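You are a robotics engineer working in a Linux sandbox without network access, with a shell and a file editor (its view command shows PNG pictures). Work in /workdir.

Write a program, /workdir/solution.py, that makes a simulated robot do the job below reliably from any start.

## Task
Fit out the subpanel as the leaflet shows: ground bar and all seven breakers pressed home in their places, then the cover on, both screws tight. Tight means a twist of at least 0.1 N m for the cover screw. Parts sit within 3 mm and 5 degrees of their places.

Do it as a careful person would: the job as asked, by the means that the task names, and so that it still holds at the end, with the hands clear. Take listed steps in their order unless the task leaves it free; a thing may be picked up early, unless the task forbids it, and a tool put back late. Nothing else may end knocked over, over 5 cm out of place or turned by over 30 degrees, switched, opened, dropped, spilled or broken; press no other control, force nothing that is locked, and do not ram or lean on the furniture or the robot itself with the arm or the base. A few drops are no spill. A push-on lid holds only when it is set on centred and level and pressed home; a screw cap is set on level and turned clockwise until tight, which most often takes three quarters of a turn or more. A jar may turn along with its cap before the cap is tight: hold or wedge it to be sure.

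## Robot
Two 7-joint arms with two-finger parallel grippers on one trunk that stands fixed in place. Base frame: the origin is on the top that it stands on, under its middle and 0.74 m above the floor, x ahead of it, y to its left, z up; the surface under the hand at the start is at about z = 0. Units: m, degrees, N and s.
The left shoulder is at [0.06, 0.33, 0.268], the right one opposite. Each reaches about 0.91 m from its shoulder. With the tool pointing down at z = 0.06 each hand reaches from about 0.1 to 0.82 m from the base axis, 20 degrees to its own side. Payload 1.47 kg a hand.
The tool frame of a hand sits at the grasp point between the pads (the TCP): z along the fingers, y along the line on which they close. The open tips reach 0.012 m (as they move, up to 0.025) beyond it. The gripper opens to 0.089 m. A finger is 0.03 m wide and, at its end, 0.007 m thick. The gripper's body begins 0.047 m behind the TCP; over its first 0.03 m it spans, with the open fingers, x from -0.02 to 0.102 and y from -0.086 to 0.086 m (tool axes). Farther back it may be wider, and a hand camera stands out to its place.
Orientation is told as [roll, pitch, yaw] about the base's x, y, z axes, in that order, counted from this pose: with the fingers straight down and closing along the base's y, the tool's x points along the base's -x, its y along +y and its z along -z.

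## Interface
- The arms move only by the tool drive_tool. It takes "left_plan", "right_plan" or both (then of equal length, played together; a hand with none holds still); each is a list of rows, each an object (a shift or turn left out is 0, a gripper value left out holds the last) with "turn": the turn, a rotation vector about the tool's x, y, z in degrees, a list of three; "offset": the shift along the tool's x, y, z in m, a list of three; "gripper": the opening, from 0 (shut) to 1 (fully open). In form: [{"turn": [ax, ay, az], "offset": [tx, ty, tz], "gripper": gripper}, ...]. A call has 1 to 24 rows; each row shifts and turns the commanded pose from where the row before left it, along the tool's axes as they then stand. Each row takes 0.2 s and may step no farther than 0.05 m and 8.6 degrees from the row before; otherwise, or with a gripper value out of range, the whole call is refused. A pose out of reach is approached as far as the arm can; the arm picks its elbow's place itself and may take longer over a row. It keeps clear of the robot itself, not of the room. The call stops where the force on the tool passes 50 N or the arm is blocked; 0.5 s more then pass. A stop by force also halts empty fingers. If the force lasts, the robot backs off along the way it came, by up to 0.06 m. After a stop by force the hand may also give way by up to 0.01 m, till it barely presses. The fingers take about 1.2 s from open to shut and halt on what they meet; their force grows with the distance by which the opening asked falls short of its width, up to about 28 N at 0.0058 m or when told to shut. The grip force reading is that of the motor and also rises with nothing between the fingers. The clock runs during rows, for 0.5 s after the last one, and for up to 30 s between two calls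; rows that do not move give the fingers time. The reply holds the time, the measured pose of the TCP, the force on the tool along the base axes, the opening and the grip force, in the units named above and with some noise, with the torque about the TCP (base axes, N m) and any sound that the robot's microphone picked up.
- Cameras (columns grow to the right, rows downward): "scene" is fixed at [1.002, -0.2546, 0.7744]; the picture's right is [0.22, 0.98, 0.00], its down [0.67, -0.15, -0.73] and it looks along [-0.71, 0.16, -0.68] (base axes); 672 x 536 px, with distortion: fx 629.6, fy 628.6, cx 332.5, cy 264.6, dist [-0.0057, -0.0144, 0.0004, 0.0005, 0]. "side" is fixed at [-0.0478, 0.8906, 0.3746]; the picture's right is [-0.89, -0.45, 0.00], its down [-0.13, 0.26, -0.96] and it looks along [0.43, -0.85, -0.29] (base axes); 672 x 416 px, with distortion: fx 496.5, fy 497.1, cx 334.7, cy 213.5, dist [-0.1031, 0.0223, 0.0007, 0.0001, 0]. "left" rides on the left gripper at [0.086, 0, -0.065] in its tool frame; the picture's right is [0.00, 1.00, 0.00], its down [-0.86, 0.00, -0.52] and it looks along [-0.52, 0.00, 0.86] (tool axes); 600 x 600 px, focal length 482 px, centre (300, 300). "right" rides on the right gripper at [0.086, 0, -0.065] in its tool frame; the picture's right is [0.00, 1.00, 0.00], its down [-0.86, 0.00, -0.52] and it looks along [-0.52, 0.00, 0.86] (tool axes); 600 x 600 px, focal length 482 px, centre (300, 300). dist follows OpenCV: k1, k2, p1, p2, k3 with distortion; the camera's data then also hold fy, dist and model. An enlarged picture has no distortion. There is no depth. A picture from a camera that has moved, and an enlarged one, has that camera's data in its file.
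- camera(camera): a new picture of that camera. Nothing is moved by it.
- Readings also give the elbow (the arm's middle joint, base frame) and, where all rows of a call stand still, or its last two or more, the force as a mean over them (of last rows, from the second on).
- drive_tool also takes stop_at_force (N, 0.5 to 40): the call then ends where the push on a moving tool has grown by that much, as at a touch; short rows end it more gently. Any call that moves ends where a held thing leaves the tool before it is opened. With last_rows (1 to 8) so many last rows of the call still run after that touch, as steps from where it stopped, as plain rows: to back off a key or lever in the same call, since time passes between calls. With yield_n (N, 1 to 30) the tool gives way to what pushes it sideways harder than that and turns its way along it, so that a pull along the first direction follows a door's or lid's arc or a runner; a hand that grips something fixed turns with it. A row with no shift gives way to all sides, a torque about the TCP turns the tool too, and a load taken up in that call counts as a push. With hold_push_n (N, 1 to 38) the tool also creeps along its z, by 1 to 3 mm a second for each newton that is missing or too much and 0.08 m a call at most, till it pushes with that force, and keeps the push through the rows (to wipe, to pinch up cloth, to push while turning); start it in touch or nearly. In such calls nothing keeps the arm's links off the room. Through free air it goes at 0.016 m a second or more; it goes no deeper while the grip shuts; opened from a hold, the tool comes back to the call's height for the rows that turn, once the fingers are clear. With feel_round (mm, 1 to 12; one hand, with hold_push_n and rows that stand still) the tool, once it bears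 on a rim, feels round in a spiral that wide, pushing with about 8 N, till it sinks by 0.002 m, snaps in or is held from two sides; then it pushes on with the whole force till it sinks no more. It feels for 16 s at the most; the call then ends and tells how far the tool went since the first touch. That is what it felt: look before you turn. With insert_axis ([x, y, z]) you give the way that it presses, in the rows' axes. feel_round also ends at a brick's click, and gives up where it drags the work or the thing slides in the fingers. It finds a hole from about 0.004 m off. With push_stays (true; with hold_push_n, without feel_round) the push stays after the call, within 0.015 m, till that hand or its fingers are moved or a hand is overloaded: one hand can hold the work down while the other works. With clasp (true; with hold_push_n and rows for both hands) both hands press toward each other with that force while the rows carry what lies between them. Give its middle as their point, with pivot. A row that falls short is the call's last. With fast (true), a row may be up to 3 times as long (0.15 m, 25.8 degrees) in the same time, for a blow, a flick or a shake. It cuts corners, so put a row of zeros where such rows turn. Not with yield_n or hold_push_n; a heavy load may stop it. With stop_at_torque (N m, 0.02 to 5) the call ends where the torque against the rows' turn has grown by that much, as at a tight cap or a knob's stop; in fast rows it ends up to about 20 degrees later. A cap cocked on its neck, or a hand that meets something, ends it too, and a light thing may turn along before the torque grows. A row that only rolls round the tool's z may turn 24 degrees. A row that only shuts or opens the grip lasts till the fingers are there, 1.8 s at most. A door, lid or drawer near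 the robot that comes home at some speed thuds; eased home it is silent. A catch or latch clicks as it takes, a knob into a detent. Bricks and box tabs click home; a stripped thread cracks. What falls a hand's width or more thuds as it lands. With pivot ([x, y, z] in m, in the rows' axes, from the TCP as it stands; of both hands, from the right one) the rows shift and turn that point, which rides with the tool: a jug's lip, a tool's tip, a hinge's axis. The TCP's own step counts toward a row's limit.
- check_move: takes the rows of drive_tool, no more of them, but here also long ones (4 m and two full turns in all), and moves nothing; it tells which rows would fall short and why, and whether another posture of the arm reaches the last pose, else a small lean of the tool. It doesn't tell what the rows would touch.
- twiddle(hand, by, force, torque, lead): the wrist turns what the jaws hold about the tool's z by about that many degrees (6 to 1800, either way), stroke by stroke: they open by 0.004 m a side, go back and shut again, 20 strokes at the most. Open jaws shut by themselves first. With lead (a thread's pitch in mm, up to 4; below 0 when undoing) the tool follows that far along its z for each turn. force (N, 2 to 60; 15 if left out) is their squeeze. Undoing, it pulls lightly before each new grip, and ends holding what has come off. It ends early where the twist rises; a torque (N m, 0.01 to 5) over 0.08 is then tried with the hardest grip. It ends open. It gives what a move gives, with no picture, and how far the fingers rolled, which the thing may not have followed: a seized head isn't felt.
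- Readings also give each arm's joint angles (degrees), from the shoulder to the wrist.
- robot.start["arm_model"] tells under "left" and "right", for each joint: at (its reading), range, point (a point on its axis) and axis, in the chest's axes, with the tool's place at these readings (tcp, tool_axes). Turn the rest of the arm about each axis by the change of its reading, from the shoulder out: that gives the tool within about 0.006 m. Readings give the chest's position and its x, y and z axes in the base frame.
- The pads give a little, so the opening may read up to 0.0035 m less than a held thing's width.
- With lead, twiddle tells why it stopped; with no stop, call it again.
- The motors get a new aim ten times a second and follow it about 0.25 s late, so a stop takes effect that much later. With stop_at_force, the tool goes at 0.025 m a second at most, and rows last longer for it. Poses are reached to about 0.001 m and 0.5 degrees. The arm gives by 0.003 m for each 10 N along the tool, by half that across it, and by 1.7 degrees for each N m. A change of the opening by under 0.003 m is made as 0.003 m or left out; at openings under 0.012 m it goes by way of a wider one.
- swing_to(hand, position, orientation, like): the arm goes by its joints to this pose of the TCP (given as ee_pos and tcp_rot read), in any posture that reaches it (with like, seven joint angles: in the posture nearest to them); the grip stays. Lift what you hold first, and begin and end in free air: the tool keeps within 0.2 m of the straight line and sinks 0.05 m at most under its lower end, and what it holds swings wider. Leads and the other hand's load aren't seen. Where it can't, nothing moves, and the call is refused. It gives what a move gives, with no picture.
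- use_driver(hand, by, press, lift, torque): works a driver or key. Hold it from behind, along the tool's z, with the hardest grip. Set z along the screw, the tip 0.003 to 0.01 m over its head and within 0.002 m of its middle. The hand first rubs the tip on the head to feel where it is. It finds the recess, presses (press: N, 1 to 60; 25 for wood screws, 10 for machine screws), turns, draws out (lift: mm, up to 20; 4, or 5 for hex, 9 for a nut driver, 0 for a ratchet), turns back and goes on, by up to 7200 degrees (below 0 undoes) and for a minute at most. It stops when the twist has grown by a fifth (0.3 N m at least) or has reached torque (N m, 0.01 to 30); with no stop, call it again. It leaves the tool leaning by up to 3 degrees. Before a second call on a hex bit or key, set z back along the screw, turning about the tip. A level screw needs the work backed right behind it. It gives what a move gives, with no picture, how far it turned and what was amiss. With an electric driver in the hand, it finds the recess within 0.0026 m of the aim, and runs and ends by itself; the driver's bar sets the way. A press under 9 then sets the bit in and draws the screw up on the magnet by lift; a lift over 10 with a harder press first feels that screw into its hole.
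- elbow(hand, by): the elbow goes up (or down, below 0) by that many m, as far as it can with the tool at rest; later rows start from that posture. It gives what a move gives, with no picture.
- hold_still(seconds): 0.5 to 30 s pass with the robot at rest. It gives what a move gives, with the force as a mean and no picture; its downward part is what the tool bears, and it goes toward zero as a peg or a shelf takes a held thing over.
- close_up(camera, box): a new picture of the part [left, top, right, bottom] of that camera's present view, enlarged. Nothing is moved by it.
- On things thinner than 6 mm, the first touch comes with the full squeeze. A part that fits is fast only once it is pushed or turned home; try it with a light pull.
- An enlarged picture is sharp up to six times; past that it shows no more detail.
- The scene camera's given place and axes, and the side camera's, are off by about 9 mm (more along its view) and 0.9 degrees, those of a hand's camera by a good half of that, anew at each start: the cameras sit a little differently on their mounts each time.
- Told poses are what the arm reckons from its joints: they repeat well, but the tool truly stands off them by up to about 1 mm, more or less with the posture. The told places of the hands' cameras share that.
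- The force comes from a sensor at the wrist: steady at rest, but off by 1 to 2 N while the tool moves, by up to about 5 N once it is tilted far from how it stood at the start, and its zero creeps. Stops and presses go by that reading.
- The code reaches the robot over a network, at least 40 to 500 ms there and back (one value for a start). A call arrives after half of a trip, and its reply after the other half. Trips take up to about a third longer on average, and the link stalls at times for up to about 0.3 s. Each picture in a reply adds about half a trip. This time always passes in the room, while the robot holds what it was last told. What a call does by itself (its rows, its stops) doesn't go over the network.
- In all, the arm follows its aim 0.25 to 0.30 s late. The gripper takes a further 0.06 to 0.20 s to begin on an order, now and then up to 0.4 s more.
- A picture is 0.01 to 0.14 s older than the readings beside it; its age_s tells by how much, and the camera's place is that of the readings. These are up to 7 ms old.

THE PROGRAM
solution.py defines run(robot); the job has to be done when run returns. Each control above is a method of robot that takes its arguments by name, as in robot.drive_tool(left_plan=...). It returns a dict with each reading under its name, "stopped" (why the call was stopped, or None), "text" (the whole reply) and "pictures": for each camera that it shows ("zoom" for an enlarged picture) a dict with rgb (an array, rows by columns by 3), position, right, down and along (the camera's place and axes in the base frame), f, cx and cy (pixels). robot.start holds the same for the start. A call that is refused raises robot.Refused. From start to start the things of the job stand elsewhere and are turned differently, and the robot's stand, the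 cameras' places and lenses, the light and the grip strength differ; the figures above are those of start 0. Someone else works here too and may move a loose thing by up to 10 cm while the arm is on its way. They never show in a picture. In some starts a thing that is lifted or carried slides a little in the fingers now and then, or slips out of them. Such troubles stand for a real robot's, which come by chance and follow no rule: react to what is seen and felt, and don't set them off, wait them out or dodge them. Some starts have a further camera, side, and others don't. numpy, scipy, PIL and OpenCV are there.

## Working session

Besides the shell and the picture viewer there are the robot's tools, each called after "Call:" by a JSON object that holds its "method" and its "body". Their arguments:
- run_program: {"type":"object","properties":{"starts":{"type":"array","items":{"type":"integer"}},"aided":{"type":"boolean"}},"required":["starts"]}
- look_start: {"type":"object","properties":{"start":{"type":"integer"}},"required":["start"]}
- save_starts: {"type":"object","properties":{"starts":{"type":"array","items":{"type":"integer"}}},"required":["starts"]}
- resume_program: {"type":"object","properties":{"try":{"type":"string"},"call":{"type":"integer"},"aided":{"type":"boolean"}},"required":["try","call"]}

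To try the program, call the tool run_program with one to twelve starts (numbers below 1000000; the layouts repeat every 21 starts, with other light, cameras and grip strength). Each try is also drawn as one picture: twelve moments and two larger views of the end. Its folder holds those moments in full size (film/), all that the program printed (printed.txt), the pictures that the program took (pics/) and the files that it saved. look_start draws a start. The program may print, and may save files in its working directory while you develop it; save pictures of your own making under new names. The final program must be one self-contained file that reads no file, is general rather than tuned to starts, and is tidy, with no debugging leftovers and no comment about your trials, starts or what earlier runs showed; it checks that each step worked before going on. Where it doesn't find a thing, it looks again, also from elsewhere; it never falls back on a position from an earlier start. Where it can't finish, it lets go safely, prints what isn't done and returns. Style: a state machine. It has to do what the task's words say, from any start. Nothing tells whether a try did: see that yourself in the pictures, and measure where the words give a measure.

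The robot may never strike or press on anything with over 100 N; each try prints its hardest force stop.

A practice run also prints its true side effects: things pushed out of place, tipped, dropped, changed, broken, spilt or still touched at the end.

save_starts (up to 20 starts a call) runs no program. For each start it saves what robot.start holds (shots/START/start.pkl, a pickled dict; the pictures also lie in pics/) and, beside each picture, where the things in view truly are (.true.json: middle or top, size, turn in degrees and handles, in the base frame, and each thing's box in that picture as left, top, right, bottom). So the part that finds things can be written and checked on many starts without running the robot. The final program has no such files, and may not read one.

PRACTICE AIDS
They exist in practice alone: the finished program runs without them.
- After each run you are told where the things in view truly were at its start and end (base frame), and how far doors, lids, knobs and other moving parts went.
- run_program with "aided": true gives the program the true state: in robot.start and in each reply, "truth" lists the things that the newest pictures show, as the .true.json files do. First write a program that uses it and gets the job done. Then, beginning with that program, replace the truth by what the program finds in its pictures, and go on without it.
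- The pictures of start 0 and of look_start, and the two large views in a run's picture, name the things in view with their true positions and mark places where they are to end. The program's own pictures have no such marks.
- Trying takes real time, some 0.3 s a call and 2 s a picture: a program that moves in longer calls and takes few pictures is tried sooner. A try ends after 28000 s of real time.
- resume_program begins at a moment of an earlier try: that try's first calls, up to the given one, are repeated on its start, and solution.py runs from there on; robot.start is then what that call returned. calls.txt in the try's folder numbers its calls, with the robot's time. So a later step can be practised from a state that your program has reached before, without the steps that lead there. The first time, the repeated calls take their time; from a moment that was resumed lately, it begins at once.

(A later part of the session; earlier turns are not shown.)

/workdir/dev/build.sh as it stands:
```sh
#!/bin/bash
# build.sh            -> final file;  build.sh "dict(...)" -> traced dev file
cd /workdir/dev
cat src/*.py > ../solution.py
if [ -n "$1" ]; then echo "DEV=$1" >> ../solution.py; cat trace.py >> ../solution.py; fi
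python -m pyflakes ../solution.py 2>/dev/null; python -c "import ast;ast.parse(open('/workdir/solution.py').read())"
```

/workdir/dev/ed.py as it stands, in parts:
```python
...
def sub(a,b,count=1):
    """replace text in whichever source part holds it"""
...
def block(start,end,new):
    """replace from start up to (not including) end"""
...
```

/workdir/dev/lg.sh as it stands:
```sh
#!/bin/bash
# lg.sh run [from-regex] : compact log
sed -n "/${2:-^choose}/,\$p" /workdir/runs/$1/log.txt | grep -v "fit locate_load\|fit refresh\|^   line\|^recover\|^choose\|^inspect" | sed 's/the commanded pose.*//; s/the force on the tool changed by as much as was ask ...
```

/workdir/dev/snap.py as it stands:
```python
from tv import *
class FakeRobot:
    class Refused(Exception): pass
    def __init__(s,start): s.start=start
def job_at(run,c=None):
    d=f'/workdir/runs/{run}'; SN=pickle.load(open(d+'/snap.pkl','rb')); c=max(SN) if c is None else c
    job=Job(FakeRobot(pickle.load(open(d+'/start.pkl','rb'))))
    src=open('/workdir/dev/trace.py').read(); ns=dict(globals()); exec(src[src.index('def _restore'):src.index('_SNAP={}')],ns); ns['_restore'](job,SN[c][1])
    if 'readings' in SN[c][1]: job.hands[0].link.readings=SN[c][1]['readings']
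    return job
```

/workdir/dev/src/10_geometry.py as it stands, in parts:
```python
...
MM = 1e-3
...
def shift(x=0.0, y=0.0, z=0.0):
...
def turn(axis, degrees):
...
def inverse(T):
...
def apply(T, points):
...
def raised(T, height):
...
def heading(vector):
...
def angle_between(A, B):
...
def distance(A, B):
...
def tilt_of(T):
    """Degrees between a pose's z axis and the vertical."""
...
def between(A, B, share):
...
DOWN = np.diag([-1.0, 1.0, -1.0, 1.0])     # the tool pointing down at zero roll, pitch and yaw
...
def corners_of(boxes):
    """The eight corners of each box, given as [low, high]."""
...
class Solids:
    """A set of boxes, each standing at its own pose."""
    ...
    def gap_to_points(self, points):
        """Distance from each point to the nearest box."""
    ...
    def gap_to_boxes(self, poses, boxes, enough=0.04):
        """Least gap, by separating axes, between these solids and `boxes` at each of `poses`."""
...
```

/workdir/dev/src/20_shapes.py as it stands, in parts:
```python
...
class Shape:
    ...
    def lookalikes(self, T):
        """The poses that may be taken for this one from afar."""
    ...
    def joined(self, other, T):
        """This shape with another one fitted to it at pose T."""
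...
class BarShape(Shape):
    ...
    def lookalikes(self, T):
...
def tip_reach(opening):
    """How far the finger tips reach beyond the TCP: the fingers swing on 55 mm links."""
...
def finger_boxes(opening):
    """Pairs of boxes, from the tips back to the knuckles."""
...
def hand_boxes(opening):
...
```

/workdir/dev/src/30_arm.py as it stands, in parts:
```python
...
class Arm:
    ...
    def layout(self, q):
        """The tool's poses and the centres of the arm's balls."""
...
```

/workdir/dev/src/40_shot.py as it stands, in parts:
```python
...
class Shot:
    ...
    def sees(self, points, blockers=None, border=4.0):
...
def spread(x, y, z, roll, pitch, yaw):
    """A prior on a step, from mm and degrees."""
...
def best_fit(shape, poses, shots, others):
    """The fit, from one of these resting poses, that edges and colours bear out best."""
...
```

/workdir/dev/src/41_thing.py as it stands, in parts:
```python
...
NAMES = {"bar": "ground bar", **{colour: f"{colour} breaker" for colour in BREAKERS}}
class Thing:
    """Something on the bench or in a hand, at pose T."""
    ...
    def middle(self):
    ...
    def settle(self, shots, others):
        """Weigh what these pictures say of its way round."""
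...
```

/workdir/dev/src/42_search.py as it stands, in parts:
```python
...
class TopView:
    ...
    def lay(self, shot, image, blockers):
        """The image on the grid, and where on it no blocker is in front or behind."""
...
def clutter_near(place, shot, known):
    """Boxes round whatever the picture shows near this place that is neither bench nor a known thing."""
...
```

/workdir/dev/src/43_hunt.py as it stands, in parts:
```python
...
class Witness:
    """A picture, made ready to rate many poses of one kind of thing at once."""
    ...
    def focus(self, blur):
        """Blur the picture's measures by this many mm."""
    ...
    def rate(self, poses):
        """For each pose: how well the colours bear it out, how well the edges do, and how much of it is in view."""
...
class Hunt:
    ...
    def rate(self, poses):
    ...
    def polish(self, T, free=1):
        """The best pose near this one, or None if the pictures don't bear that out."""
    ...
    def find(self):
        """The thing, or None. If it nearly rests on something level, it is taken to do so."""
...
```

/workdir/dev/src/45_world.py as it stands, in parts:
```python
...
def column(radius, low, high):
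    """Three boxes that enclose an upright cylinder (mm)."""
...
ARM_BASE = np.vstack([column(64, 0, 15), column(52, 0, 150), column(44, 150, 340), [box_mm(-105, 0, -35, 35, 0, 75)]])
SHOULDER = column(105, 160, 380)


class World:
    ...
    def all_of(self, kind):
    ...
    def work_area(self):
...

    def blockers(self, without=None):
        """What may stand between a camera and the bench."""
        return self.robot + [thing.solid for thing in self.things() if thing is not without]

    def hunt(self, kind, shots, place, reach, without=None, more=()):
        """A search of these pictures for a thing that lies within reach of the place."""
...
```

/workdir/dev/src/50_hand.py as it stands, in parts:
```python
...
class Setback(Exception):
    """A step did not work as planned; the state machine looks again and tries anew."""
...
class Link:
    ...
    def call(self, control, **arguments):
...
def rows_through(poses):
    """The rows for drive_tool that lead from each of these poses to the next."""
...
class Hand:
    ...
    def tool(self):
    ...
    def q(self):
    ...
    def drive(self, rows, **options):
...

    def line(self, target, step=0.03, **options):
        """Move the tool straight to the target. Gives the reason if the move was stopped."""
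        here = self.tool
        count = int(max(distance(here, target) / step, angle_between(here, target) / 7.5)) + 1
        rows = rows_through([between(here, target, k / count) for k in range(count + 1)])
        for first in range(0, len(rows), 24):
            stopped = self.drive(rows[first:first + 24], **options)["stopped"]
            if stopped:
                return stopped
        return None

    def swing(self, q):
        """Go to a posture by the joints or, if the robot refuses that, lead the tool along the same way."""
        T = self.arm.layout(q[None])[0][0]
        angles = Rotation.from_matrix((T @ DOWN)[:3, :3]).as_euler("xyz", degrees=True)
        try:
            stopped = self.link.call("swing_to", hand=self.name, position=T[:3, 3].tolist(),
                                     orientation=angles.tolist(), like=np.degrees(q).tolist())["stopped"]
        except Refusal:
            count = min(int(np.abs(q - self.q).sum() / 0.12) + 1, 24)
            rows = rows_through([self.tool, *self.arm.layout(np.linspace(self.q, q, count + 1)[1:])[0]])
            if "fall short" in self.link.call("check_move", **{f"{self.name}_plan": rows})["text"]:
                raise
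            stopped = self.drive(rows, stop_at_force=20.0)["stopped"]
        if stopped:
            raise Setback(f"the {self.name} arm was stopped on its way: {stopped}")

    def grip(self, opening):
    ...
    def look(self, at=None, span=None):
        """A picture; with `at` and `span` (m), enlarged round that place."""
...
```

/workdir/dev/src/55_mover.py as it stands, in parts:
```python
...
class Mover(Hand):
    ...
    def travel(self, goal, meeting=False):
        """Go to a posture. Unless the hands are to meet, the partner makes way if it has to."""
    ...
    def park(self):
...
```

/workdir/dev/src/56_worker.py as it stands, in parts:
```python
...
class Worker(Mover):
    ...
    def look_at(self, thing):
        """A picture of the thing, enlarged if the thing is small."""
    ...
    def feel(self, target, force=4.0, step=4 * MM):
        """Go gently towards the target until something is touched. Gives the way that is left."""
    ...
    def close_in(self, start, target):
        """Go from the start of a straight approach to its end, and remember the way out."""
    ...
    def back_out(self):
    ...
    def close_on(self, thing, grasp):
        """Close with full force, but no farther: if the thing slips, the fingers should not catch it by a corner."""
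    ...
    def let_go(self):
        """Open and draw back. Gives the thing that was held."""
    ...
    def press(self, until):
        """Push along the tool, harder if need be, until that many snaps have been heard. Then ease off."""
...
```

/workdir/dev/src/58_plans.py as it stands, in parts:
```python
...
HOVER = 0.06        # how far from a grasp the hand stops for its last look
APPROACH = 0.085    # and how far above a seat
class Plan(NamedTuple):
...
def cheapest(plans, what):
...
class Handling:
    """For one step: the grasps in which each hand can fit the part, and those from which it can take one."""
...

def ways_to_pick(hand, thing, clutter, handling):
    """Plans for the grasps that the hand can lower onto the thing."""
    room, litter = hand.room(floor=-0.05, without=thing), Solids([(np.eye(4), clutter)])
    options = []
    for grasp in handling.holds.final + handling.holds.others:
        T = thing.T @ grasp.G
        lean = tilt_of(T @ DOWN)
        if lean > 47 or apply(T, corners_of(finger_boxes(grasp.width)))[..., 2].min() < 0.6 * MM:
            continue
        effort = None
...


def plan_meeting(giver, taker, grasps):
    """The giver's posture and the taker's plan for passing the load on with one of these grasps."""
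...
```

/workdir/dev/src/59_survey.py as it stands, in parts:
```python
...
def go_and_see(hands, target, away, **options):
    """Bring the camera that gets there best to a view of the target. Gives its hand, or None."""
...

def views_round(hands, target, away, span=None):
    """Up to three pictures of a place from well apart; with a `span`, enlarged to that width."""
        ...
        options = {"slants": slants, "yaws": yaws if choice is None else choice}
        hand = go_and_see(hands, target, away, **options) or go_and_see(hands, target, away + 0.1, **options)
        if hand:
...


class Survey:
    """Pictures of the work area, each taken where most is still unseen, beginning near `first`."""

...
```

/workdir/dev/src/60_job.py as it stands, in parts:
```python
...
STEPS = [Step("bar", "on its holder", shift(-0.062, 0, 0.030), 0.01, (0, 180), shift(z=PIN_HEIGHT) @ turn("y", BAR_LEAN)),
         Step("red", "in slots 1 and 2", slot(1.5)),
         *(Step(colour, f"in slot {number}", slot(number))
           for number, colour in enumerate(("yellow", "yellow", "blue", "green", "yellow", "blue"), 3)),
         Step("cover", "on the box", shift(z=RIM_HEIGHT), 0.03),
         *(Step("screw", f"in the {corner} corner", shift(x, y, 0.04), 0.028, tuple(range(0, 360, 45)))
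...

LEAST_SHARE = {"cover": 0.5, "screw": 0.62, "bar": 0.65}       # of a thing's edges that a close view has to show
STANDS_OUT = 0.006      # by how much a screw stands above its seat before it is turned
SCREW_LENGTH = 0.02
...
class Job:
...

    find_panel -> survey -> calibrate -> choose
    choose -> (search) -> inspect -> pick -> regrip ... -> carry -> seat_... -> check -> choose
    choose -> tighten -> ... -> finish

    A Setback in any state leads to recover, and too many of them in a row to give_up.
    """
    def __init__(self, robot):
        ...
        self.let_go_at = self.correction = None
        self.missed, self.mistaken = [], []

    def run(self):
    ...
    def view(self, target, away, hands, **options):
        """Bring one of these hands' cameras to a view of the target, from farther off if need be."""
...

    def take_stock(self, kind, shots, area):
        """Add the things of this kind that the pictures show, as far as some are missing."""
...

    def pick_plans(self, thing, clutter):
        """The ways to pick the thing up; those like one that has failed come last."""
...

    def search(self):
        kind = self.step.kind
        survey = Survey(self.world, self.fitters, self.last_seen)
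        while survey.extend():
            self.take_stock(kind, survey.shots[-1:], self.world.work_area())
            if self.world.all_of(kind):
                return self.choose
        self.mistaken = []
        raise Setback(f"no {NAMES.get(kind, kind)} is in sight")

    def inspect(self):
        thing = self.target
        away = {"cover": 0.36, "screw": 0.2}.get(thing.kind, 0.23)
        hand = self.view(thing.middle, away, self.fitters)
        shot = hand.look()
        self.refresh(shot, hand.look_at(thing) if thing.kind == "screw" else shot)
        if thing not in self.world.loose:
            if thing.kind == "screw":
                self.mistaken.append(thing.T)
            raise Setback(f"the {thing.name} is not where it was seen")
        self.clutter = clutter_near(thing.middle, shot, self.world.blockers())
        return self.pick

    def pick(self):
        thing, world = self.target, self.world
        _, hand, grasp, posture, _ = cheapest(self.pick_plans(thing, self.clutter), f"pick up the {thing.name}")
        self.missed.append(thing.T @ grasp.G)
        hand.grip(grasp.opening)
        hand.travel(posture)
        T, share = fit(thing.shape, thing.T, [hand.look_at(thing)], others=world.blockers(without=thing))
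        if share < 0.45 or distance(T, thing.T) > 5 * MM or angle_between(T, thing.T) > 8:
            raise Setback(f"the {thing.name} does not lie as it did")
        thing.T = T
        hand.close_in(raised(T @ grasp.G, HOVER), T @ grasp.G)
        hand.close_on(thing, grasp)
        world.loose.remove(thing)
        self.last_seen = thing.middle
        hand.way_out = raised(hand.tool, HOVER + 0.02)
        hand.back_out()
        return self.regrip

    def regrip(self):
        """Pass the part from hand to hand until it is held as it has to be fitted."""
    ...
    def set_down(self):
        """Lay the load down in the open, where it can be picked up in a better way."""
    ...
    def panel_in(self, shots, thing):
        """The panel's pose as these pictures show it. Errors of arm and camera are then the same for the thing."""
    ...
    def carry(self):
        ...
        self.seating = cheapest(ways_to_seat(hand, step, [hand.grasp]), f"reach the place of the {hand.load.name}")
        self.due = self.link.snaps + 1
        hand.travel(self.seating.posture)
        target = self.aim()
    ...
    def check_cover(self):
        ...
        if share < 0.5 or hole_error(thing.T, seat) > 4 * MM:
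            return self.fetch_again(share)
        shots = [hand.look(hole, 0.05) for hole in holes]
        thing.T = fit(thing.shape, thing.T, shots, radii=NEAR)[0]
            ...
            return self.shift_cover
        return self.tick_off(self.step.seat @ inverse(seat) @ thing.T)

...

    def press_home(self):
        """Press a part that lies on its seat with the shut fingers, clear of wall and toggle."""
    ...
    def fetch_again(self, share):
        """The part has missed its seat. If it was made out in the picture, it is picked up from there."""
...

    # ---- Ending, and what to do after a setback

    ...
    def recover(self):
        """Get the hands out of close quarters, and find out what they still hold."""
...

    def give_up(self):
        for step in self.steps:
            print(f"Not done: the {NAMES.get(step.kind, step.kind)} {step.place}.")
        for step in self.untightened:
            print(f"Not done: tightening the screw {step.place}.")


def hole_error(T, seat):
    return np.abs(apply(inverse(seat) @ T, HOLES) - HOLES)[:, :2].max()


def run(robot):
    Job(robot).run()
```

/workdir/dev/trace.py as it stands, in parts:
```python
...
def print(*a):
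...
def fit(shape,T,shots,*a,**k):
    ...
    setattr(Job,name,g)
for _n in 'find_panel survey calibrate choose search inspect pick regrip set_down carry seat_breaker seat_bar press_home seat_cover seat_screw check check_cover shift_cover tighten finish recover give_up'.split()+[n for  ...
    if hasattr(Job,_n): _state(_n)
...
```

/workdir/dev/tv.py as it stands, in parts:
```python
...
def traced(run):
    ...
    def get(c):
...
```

```bash
cd /workdir/dev; cat > e2.py <<'E'
from ed import *
block("    def line(self, target","    def swing(self, q)",'''    def along(self, poses, **options):
        """Lead the tool through these poses. Gives the reason if the move was stopped."""
        rows = rows_through([self.tool, *poses])
        for first in range(0, len(rows), 24):
            stopped = self.drive(rows[first:first + 24], **options)["stopped"]
            if stopped:
                return stopped
        return None

    def line(self, target, step=0.03, **options):
        here = self.tool
        count = int(max(distance(here, target) / step, angle_between(here, target) / 7.5)) + 1
        return self.along([between(here, target, (k + 1) / count) for k in range(count)], **options)

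''')
block("            count = min(int(np.abs(q - self.q)","        if stopped:",'''            stride = int(np.abs(q - self.q).sum()) + 1
            path = self.arm.layout(np.linspace(self.q, q, 16 * stride + 1))[0]
            if "fall short" in self.link.call("check_move", **{f"{self.name}_plan": rows_through(path[::stride])})["text"]:
                raise
            stopped = self.along(path[1:], stop_at_force=20.0)
''')
block("def views_round(","class Survey:",'''def view_of(hands, target, away, **options):
    """The same, from farther off if need be."""
    return go_and_see(hands, target, away, **options) or go_and_see(hands, target, away + 0.1, **options)


def views_round(hands, target, away, span=None):
    """Up to three pictures of a place from well apart; with a `span`, enlarged to that width."""
    shots, yaws = [], np.arange(0, 360, 30)
    for slanting in (True, True, True, False):
        options = {"slants": (25, 15, 35), "yaws": yaws} if slanting else {"slants": (0, -15, 45)}
        hand = len(shots) < 3 and view_of(hands, target, away, **options)
        if hand:
            shots.append(hand.look(target, span) if span else hand.look())
            yaws = yaws[np.cos(np.radians(yaws + 90 - heading(hand.tool[:3, 1]))) < 0.3]
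    return shots


''')
sub("hand = go_and_see(hands, target, away, **options) or go_and_see(hands, target, away + 0.1, **options)","hand = view_of(hands, target, away, **options)")
# ---- picking tilted things
block("def ways_to_pick(","def plan_meeting(",'''def above(T, height):
    """The tool's pose lifted as steeply as it can be with the fingers sliding along what they hold."""
    way = np.array((0, 0, 1)) - T[2, 1] * T[:3, 1]
    return shift(*height * way / np.linalg.norm(way)) @ T


def ways_to_pick(hand, thing, clutter, handling):
    """Plans for the grasps that the hand can lower onto the thing."""
    room, litter = hand.room(floor=-0.05, without=thing), Solids([(np.eye(4), clutter)])
    options = []
    for grasp in handling.holds.final + handling.holds.others:
        T = thing.T @ grasp.G
        lean = tilt_of(T @ DOWN)
        if lean > 47 or apply(T, corners_of(finger_boxes(grasp.width)))[..., 2].min() < 0.6 * MM:
            continue
        effort, way_in = None, np.array([above(T, height) for height in (1.2 * MM, 0.01, HOVER / 2, HOVER)])
        for narrow in (0.0, 0.006):
            tried = grasp._replace(play=grasp.play - narrow)
            boxes = hand_boxes(tried.opening)
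            gap = room.gap_to_boxes(way_in, boxes).min()
            if gap > 1.5 * MM and Solids([thing.solid]).gap_to_boxes(way_in, boxes).min() > 0:
                effort = effort or handling.effort(hand, grasp)
                tight = 250 * (narrow + max(0.008 - gap, 0)) + 5 * (litter.gap_to_boxes(T[None], boxes).min() < 1.5 * MM)
                options.append((effort + lean / 20 + tight, tried))
    if not options:
        return []
    targets = np.array([thing.T @ grasp.G for _, grasp in options])
    postures, strains = hand.postures([above(T, HOVER) for T in targets], hand.room(floor=0), targets)
    return [Plan(cost + strain, hand, grasp, q) for (cost, grasp), strain, q in zip(options, strains, postures)]


''')
E
python e2.py; cd ../runs; ../dev/lg.sh 026_start1 | grep -B24 -A3 "no room" | head -48
```

```text
   locate_load left by left d[ 0.3  0.  -0.4] a0.2 trust 0.0
>> Setback: the screw has shifted in the left hand.
regrip call 594 t 1103
   locate_load left by left d[ 0.2 -0.1 -0.3] a0.4 trust 0.0
set_down call 595 t 1103
   feel left left [-0.2 -0.1 -0.3] a0.1 F[-0.3  0.4  2.8]
   [600]  left {'stop_at_force': 2.0} ["stopped in row 3 (left hand): force; 
   feel left left [-0.2 -0.1 -5.3] a0.1 F[ 0.2 -0.6  0.4]
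   take_stock screw []
>> Setback: the screw is not where it was seen.
search call 608 t 1128
   take_stock screw [[309.0, -226.0, 4.0, 0.0]]
   take_stock screw []
>> Setback: the screw is not where it was seen.
search call 613 t 1140
   take_stock screw []
   take_stock screw [[244.0, 79.0, 4.0, 0.0]]
pick call 622 t 1159
   fit pick screw pic625 share 0.47 d[ 0.7  1.1 -0. ] a1.0
   feel right left [-0.3  0.   0.2] a0.1 F[ 0.2 -0.3  0.5]
   close_on right screw 6.0/18.0 at [242.9  73.3  26.2] lean 0 G [-22.6   4.2  10.2] r[-109.9  -63.6  -72. ] F[ 0.3 -0.3  0.1]
regrip call 629 t 1175
   locate_load right by right d[0. 0. 0.] a0.0 trust 0.0
set_down call 630 t 1175
>> Setback: there is no room to set the screw down.
regrip call 642 t 1188
   locate_load right by right d[0. 0. 0.] a0.0 trust 0.0
set_down call 643 t 1188
>> Setback: there is no room to set the screw down.
```

```bash
cd /workdir/dev; cat > e3.py <<'E'
from ed import *
sub('''LEAST_SHARE = {"cover": 0.5, "screw": 0.62, "bar": 0.65} ''','''LEAST_SHARE = {"cover": 0.5, "bar": 0.65} ''')
sub('''    choose -> (search) -> inspect -> pick -> regrip ... -> carry -> seat_... -> check -> choose
    choose -> tighten -> ... -> finish

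    A Setback in any state leads to recover, and too many of them in a row to give_up.''',
'''    choose -> inspect or (search ->) examine -> pick -> regrip ... -> carry -> seat_... -> check -> choose
    choose -> tighten -> choose -> finish

    regrip may lead to set_down, and a check to press_home, shift_cover or examine.
    A Setback in any state leads to recover, and too many of them within one step to give_up.''')
block("    def take_stock(self","    def pick_plans(self",'''    def missing(self, kind):
        return max(sum(step.kind == kind for step in self.steps), kind == "block") - len(self.world.all_of(kind))

    def take_stock(self, kind, shots, area):
        """Add the things of this kind that the pictures show, as far as some are missing."""
        if self.missing(kind) > 0:
            self.world.loose += search(kind, shots, area, self.world.blockers() + self.mistaken, self.missing(kind))

    def confirm(self, thing, shot):
        """Whether the picture shows the thing about as it lay. If so, its pose is brought up to date."""
        others = self.world.blockers(without=thing)
        T, share = best_fit(thing.shape, thing.shape.lookalikes(thing.T), [shot], others)
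        if share < LEAST_SHARE.get(thing.kind, 0.6):
            return False
        thing.T = T
        thing.settle([shot], others)
        return True

    def look_about(self, shot):
        """Bring what is known of the target's surroundings up to date."""
        world, near = self.world, self.target.middle
        neighbours = [thing for thing in world.loose if thing is not self.target and thing.kind not in ("screw", "block")
                      and np.linalg.norm(thing.middle - near) < 0.14]
        gone = [thing for thing in neighbours
                if shot.sees(apply(thing.T, corners_of(thing.shape.bounds)), Solids(world.blockers(without=thing))).mean() > 0.7
                and not self.confirm(thing, shot)]
        world.loose = [thing for thing in world.loose if thing not in gone]
        for thing in gone:
            self.take_stock(thing.kind, [shot], thing.middle[:2] + [[-0.14], [0.14]])
        self.clutter = clutter_near(near, shot, world.blockers())

    # ---- Getting hold of a part

    def choose(self):
        """Take a part that has just been lost, or one that lies in the way, or else the handiest."""
        if not self.steps:
            return self.tighten if self.untightened else self.finish
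        kind, panel = self.step.kind, Solids([self.world.panel.solid])
        things = self.world.all_of(kind)
        self.handling = Handling(self.step, self.hands, self.fitters)
        if not things or (self.missing(kind) > 0 and self.last_seen is not None):
            return self.search
        costs = [min((plan.cost for plan in self.pick_plans(thing, [])), default=np.inf)
                 - 20 * (thing.middle[2] > 0.02 and panel.gap_to_points(thing.middle) < thing.shape.radius) for thing in things]
        self.target = things[int(np.argmin(costs))]
        return self.examine if self.setbacks or kind == "screw" else self.inspect

''')
block("    def search(self):","    def regrip(self)",'''    def search(self):
        """Look over the bench piece by piece, beginning where the part was last seen."""
        world, kind = self.world, self.step.kind
        places, self.last_seen = world.patches(self.last_seen), None
        for place in places:
            shots = views_round(self.fitters, place, 0.45 if kind == "cover" else 0.33)
            thing = world.hunt(kind, shots, place, PATCH, more=self.mistaken).find() if shots else None
            found = [thing] if thing else search(kind, shots, place[:2] + [[-PATCH], [PATCH]],
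                                                 world.blockers() + self.mistaken) if shots else []
            if found:
                self.target = found[0]
                world.loose.append(self.target)
                return self.examine
        self.mistaken = []
        raise Setback(f"no {NAMES.get(kind, kind)} is in sight")

    def inspect(self):
        """One close look at a part that lies on the bench."""
        shot = self.view(self.target.middle, 0.36 if self.target.kind == "cover" else 0.23, self.fitters).look()
        if not self.confirm(self.target, shot):
            return self.examine
        self.look_about(shot)
        return self.pick

    def examine(self):
        """Close looks from several sides at a part that is small, or that may lie in any way."""
        thing, world = self.target, self.world
        away, span, reach = {"cover": (0.38, None, 0.16), "screw": (0.2, 0.09, 0.03)}.get(thing.kind, (0.23, None, 0.1))
        shots = views_round(self.fitters, thing.middle, away, span)
        found = world.hunt(thing.kind, shots, thing.middle, reach, without=thing).find() if shots else None
        if not found:
            world.loose.remove(thing)
            self.last_seen = thing.middle
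            self.mistaken.append(thing.solid)
            raise Setback(f"the {thing.name} is not where it was seen")
        thing.T, thing.trust = found.T, found.trust
        state = thing.kind != "cover" and self.verdict(world.panel.T @ self.step.seat, 0.014, 8)
        if state:
            world.loose.remove(thing)
            return state
        self.look_about(shots[-1].hand.look())
        return self.pick

    def pick(self):
        thing, world = self.target, self.world
        _, hand, grasp, posture, _ = cheapest(self.pick_plans(thing, self.clutter), f"pick up the {thing.name}")
        self.missed.append(thing.T @ grasp.G)
        hand.grip(grasp.opening)
        hand.travel(posture)
        shot = hand.look_at(thing)
        if thing.kind == "screw":
            T = world.hunt(thing.kind, [shot], thing.middle, 0.02, without=thing).polish(thing.T, FLAT)
        else:
            T, share = fit(thing.shape, thing.T, [shot], others=world.blockers(without=thing))
            T = T if share > 0.45 else None
        if T is None or distance(T, thing.T) > 5 * MM or angle_between(T, thing.T) > 8:
            raise Setback(f"the {thing.name} does not lie as it did")
        thing.T = T
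        hand.close_in(above(T @ grasp.G, HOVER), T @ grasp.G)
        hand.close_on(thing, grasp)
        world.loose.remove(thing)
        self.last_seen, self.handovers, self.touch_ups = thing.middle, 0, 0
        hand.way_out = raised(hand.tool, HOVER + 0.02)
        hand.back_out()
        return self.regrip

''')
sub('''        self.due = self.link.snaps + 1
        hand.travel(self.seating.posture)''','''        hand.travel(self.seating.posture)''')
sub('''        self.last_seen, self.handovers, self.touch_ups = thing.middle, 0, 0
''','''        self.last_seen, self.handovers, self.touch_ups, self.due = thing.middle, 0, 0, self.link.snaps + 1
''')
sub('''            return self.fetch_again(share)
        shots = [hand''','''            return self.look_closer(seat)
        shots = [hand''')
block("    def press_home(self)","    # ---- Ending",'''    def reach_down(self, place, yaws, height, what):
        """The best plan to point straight down at a place, from this height above it. Its `seat` is the tool's pose there."""
        targets, plans = np.array([place @ turn("z", yaw) @ DOWN for yaw in yaws]), []
        for hand in self.fitters:
            postures, costs = hand.postures(raised(targets, height), hand.room(floor=0), targets)
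            plans += [Plan(cost + 0.3 * q[6] ** 2, hand, None, q, target) for cost, target, q in zip(costs, targets, postures)]
        return cheapest(plans, what)

    def press_home(self):
        """Press a part that lies on its seat with the shut fingers, clear of wall and toggle."""
        top = self.world.panel.T @ self.step.seat @ (shift(0.006, 0, 0.0175) if self.step.kind == "bar" else shift(0.014, 0, 0.060))
        self.resume, self.touch_ups = self.check, self.touch_ups + 1
        self.seating = self.reach_down(raised(top, tip_reach(0)), (0, 180), APPROACH, f"press the {self.target.name} home")
        _, hand, _, posture, target = self.seating
        hand.grip(0)
        hand.travel(posture)
        hand.close_in(raised(target, APPROACH), raised(target, 0.02))
        hand.feel(raised(target, -1 * MM), 4.0, 1.5 * MM)
        hand.press(self.due)
        hand.back_out()
        return self.check

    def check(self):
        """Look whether the part sits where it should."""
        hand, thing, step, world = self.seating.hand, self.target, self.step, self.world
        thing.T = raised(world.panel.T @ step.seat, STANDS_OUT * (step.kind == "screw"))
        hand.grip(0.05)
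        if step.kind == "bar":
            self.view(thing.middle, 0.22, [hand])
        shot = hand.look_at(thing)
        panel = self.panel_in([shot], thing)
        expected = panel @ inverse(world.panel.T) @ thing.T
        thing.T, share = fit(thing.shape, expected, [shot], spread(3, 3, 2, 2, 2, 3), others=[(panel, world.panel.shape.boxes)])
        return (share > 0.4 and self.verdict(panel @ step.seat, 3 * MM, 4)) or self.look_closer(expected)

    def verdict(self, seat, height, angle):
        """The next state for a part that lies on its seat, within this height and angle. None if it doesn't."""
        thing, step = self.target, self.step
        off = min((inverse(seat @ turn("z", yaw)) @ thing.T for yaw in step.yaws), key=lambda T: angle_between(T, np.eye(4)))
        *aside, high = apply(off, thing.shape.middle) - thing.shape.middle
        if np.hypot(*aside) > 3 * MM:
            return None
        if step.kind == "screw":
            return self.tick_off if high < STANDS_OUT + 4 * MM and tilt_of(off) < 10 else None
        if high > height or angle_between(off, np.eye(4)) > angle:
            return None
        if high < 2.5 * MM and (self.link.snaps >= self.due or self.touch_ups >= 2):
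            return self.tick_off
        return self.press_home if self.touch_ups < 2 else None

    def look_closer(self, expected):
        """The part is not seen on its seat, so it counts as loose again."""
        self.target.T, self.resume = expected, self.choose
        self.world.loose.append(self.target)
        raise Setback(f"the {self.target.name} does not seem to sit {self.step.place}")

    def tick_off(self):
        step, panel = self.steps.pop(0), self.world.panel
        if step.kind == "screw":
            self.untightened.append(step)
        else:
            panel.shape = panel.shape.joined(self.target.shape, step.seat @ self.misfit)
        print(f"The {self.target.name} is {step.place}.")
        self.resume, self.setbacks, self.missed, self.mistaken, self.last_seen = self.choose, 0, [], [], None
        self.due, self.touch_ups, self.misfit = self.link.snaps + 1, 0, np.eye(4)
        return self.choose

    def tighten(self):
        """Turn a screw by its head, stroke by stroke, until the twist at the wrist shows it tight."""
        step, world = self.untightened[0], self.world
        screw = Thing("screw", raised(world.panel.T @ step.seat, STANDS_OUT))
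        head = world.panel.T @ step.seat @ shift(z=SCREW_LENGTH + 1.2 * MM + tip_reach(10.5 * MM))
        _, hand, _, posture, target = self.reach_down(head, range(0, 360, 30), HOVER, "reach the screw")
        hand.grip(0.024)
        hand.travel(posture)
        target = self.panel_in([hand.look_at(screw)], screw) @ inverse(world.panel.T) @ target
        hand.close_in(raised(target, HOVER), target)
        for _ in range(3):
            stopped = hand.link.call("twiddle", hand=hand.name, by=1800, force=15, torque=0.15, lead=0.02)["stopped"]
            if stopped:
                break
        hand.grip(0.024)
        hand.back_out()
        hand.look_at(screw)
        if "torque asked" not in (stopped or ""):
            raise Setback(f"the screw {step.place} has not come tight")
        print(f"The screw {step.place} is tight.")
        self.untightened.pop(0)
        self.setbacks = 0
        return self.choose

''')
sub('''        return self.tick_off(self.step.seat @ inverse(seat) @ thing.T)''','''        self.misfit = inverse(seat) @ thing.T
        return self.tick_off''')
sub('''        self.missed, self.mistaken = [], []
''','''        self.misfit = np.eye(4)     # how the present part sits off its seat
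        self.missed, self.mistaken = [], []     # grasps that were tried, and places where a part was thought to lie
''')
block("    def give_up(self)","        for step in self.steps:\n            print",'''    def give_up(self):
        """Put down what is still held, clear the hands and tell what is left to do."""
        with contextlib.suppress(Setback):
            self.recover()
            if self.holder:
                self.set_down()
        for hand in self.hands:
            with contextlib.suppress(Setback):
                if hand.load:
                    hand.way_out = hand.tool
                    hand.feel(raised(hand.tool, -hand.tool[2, 3]), 3.0)
                    hand.let_go()
                hand.park()
''')
sub('''    def blockers(self, without=None):''','''    def patches(self, first):
        """The middles of patches that cover the work area, beginning at `first` or else at the panel."""
        low, high = self.work_area() + [[0.13], [-0.13]]
        grid = [np.array((x, y, 0.02)) for x in np.linspace(low[0], high[0], 3) for y in np.linspace(low[1], high[1], 4)]
        first = np.r_[(self.panel.middle if first is None else first)[:2], 0.02]
        return [first] + sorted(grid, key=lambda place: np.linalg.norm(place - first))

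    def blockers(self, without=None):''')
sub('''SHOULDER = column(105, 160, 380)
''','''SHOULDER = column(105, 160, 380)
PATCH = 0.16        # half the width of what is searched at a time
''')
sub("search inspect pick","search inspect examine tick_off pick")
E
python e3.py; ./build.sh; grep -n "fetch_again\|refresh" src/*.py trace.py | cut -c1-200
```

```text
trace.py:33:    if who=='<listcomp>' and sys._getframe(3).f_code.co_name=='refresh': who='refresh'
```

```bash
cd /workdir/runs; for r in 026_start1 026_start4 026_start20 026_start27; do echo $r; grep -A8 "^check call\|^check_cover" $r/log.txt | grep "fit check screw\|fit check_cover" | tail -5; done; ls 010*/pics | tail -5
```

```text
026_start1
   fit check_cover cover pic456 share 0.87 d[-1.3 -0.4 -0. ] a0.2
   fit check_cover cover pic457 share 1.00 d[ 0.   0.1 -0. ] a0.0
   fit check_cover cover pic484 share 0.85 d[0.4 0.  0. ] a0.1
   fit check_cover cover pic485 share 0.78 d[-0.2  0.1  0. ] a0.1
   fit check screw pic545 share 0.56 d[-0.4 -0.4 -0.3] a0.4
026_start4
   fit check_cover cover pic579 share 0.80 d[-0.1  0.6  0. ] a0.5
   fit check_cover cover pic580 share 1.00 d[-0.2  0.3 -0. ] a0.1
   fit check_cover cover pic593 share 0.82 d[ 0.2 -0.1  0. ] a0.1
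   fit check_cover cover pic594 share 0.94 d[-0.2  0.1 -0. ] a0.1
   fit check screw pic659 share 0.64 d[-0.1  0.   0.5] a1.3
026_start20
   fit check_cover cover pic511 share 0.85 d[-0.2 -0.3  0. ] a0.2
   fit check_cover cover pic512 share 0.94 d[ 0.2 -0.2  0. ] a0.0
   fit check_cover cover pic525 share 0.81 d[-0.8  1.1  0. ] a0.0
   fit check_cover cover pic526 share 0.97 d[-0.1 -0.1  0. ] a0.0
   fit check screw pic592 share 0.94 d[-0.5  1.  -1.9] a3.6
026_start27
   fit check_cover cover pic568 share 1.00 d[-0.1  0.2 -0. ] a0.0
   fit check_cover cover pic581 share 0.83 d[0.5 0.1 0. ] a0.4
   fit check_cover cover pic582 share 0.97 d[0.1 0.1 0. ] a0.0
   fit check_cover cover pic595 share 0.79 d[ 0.2 -0.3  0. ] a0.1
   fit check_cover cover pic596 share 0.96 d[ 0.1 -0.1  0. ] a0.0
195_zoom.png
198_zoom.json
198_zoom.png
201_zoom.json
201_zoom.png
```

```bash
cd /workdir/dev; python mv.py 026_start1:545:raw 026_start4:659:raw 026_start20:592:raw 026_start1:485:raw 026_start4:594:raw 026_start20:526:raw; cat mv.py | head -20
```

```text
"""mv.py run:call[:k] ... pictures with the k-th (default best) fit"""
from tv import *
ims=[]; labs=[]
for a in sys.argv[1:]:
    run,c,*k=a.split(':'); run=glob.glob(f'/workdir/runs/{run}*' if '_' not in run else f'/workdir/runs/{run}')[0].split('/')[-1]
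    get,S,F=traced(run); s,fs=get(int(c)); fs=[f for f in fs if f[1] in SHAPES and f[1]!='panel']
    sel=[] if k==['raw'] or not fs else [fs[int(k[0]) if k else -1]]
    im=overlay(s,[(SHAPES[f[1]],f[3]) for f in sel],900/s.size[0],0.6); ims.append(im); labs.append(a)
n=len(ims); cols=min(n,3) if n<=6 else 4; sheet(ims,cols=cols,size={1:900,2:750,3:560,4:420}[cols],items=labs)
```

View /workdir/v/a.png

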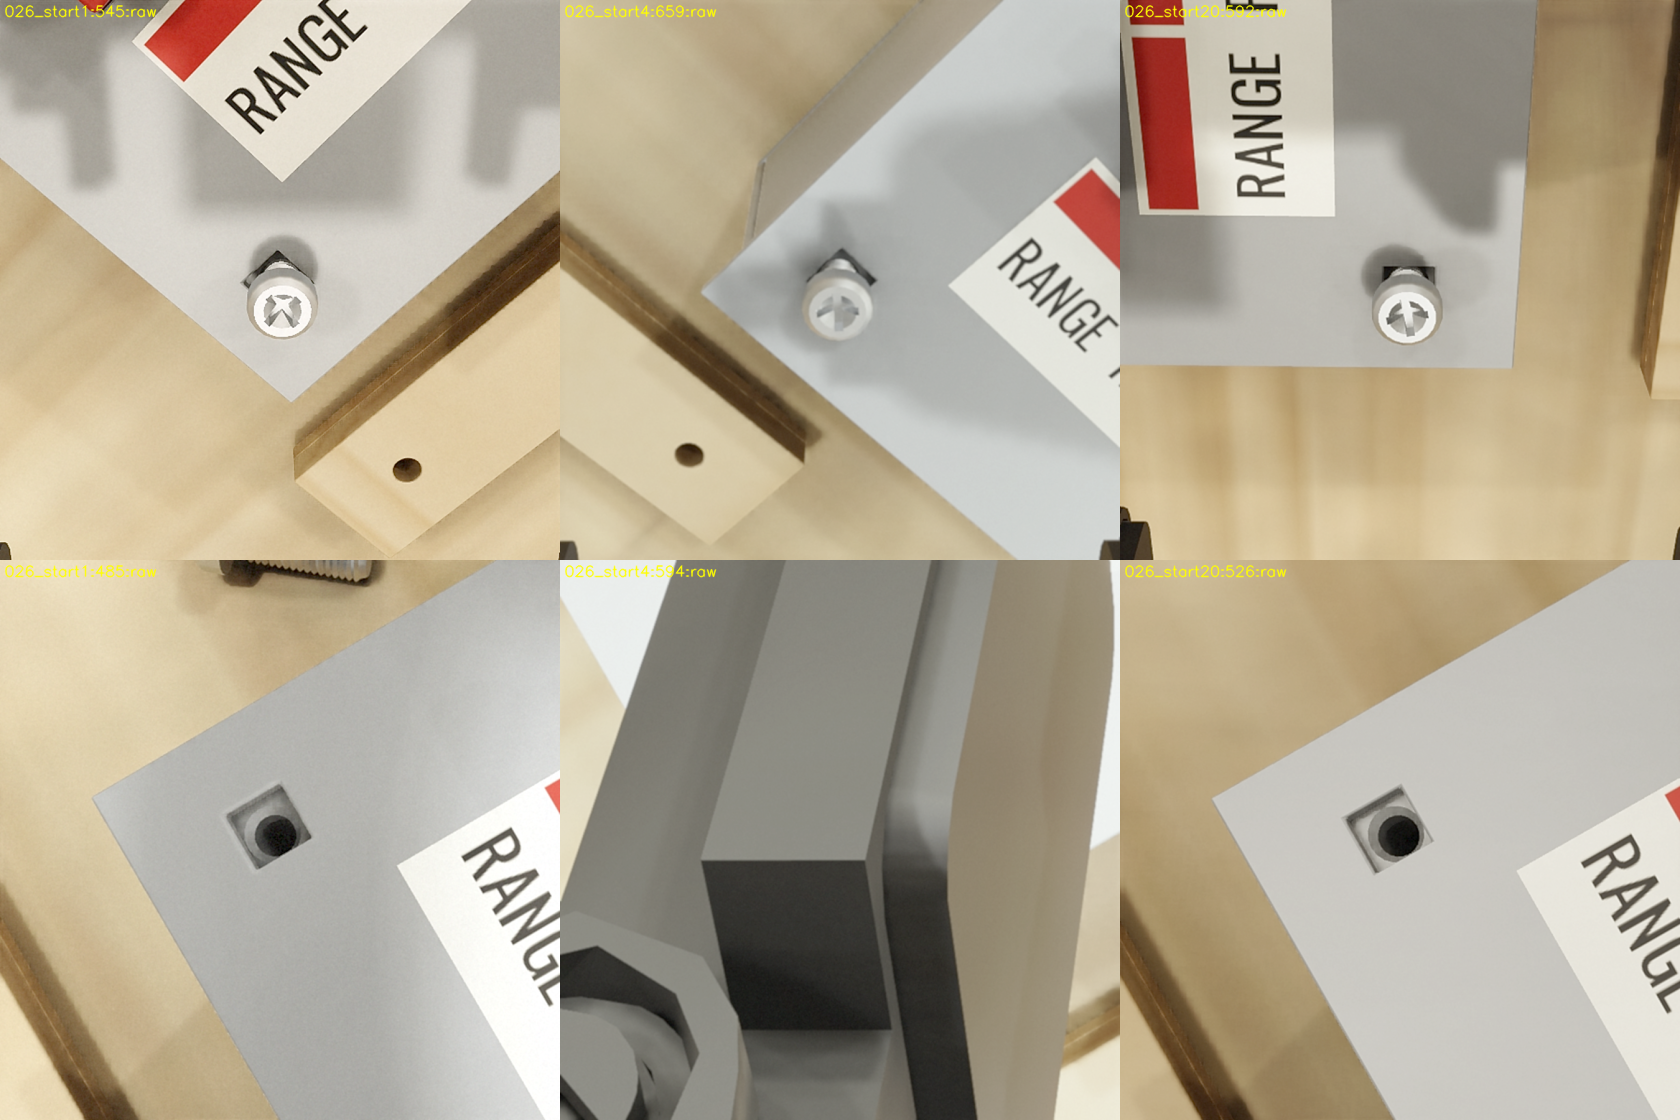

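```bash
cd /workdir/dev; cat > s7.py <<'E'
from snap import *
def screw_in_hole(shots, seat, others):
    steps=np.mgrid[-1:1.1:0.25,-1:1.1:0.25,-1:12:0.5].reshape(3,-1).T
    poses=np.tile(seat,(len(steps),1,1)); poses[:,:3,3]+=steps*MM; tot=0
    for shot in shots:
        w=Witness('screw',shot,seat[:3,3]+(0,0,.025),Solids(others),shot.robot); w.focus(.4); tot=tot+w.rate(poses)
    sc=tot[:,1]/np.maximum(tot[:,2],.1)-.05*np.hypot(*steps[:,:2].T); k=sc.argmax()
    return steps[k],sc[k].round(2),tot[k,2].round(2)
for run,cs in (('026_start1',(545,484,485,486,457,458)),('026_start4',(659,580,581,594,595)),('026_start20',(592,512,513,526,527)),('026_start27',(568,569,582,583,596,597))):
    job=job_at(run); get,S,F=traced(run); P=job.world.panel
    for c in cs:
        s,_=get(c)
        if s.focal<600: continue
        for st in STEPS[-2:]:
            seat=P.T@st.seat
            if not s.sees(seat[None,:3,3]+(0,0,.021))[0]: continue
            th=Thing('screw',raised(seat,.006)); panel=job.panel_in([s],th); seat=panel@st.seat; oth=[(panel,P.shape.boxes)]
            T,sh=fit(th.shape,raised(seat,.006),[s],spread(3,3,2,2,2,3),others=oth)
            print(run,c,round(s.focal),screw_in_hole([s],seat,oth),'fit',round(sh,2),(T[:3,3]-seat[:3,3])*1000)
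E
python s7.py
```

```text
026_start1 545 1242 (array([-0.5 , -0.25,  3.5 ]), np.float64(0.61), np.float32(0.64)) fit 0.59 [-0.56 -0.59  6.7 ]
026_start1 485 2894 (array([ 0.25, -0.5 , -1.  ]), np.float64(0.3), np.float32(0.62)) fit 0.23 [-0.2  -0.37  5.94]
026_start1 486 2894 (array([-0.25,  1.  , -1.  ]), np.float64(0.28), np.float32(0.63)) fit 0.27 [-0.66  0.6   5.89]
026_start1 457 2894 (array([ 0.25, -0.25, -1.  ]), np.float64(0.29), np.float32(0.62)) fit 0.32 [ 0.01 -0.03  5.88]
026_start1 458 2894 (array([-1.,  1., -1.]), np.float64(0.09), np.float32(0.63)) fit 0.15 [0.31 0.46 5.97]
026_start4 659 1298 (array([0., 0., 6.]), np.float64(0.49), np.float32(0.71)) fit 0.59 [0.11 0.46 6.91]
026_start4 581 2894 (array([-0.25,  0.75, -1.  ]), np.float64(0.25), np.float32(0.63)) fit 0.19 [0.47 0.   6.09]
026_start4 595 2894 (array([-0.25,  0.75, -1.  ]), np.float64(0.33), np.float32(0.63)) fit 0.16 [-0.03  0.3   5.91]
026_start20 592 1298 (array([-0.25,  0.  ,  6.  ]), np.float64(0.63), np.float32(0.71)) fit 0.96 [-0.36  0.24  4.09]
026_start20 512 2894 (array([-0.25, -0.25, -1.  ]), np.float64(0.33), np.float32(0.62)) fit 0.17 [-1.34  0.09  6.  ]
026_start20 513 2894 (array([-0.75,  1.  , -1.  ]), np.float64(0.33), np.float32(0.63)) fit 0.15 [-0.21 -0.4   6.13]
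026_start20 526 2894 (array([ 0. ,  0. , -0.5]), np.float64(0.36), np.float32(0.62)) fit 0.29 [-0.37  0.21  6.01]
026_start20 527 2894 (array([-0.75,  1.  , -1.  ]), np.float64(0.3), np.float32(0.63)) fit 0.22 [-0.73  0.61  5.92]
026_start27 568 2894 (array([ 1., -1., -1.]), np.float64(0.3), np.float32(0.62)) fit 0.26 [0.61 0.86 6.11]
026_start27 569 2894 (array([-0.75,  0.25, -1.  ]), np.float64(0.27), np.float32(0.63)) fit 0.28 [0.76 0.28 6.  ]
026_start27 582 2894 (array([ 1. , -0.5, -1. ]), np.float64(0.26), np.float32(0.62)) fit 0.27 [ 0.59 -0.13  6.03]
026_start27 583 2894 (array([-1. ,  0.5, -1. ]), np.float64(0.27), np.float32(0.63)) fit 0.3 [0.35 0.68 6.01]
026_start27 596 2894 (array([ 1.  , -0.75, -1.  ]), np.float64(0.29), np.float32(0.62)) fit 0.24 [ 0.35 -0.13  5.93]
026_start27 597 2894 (array([-0.75,  0.25, -1.  ]), np.float64(0.27), np.float32(0.63)) fit 0.2 [-0.58 -0.02  6.07]
```

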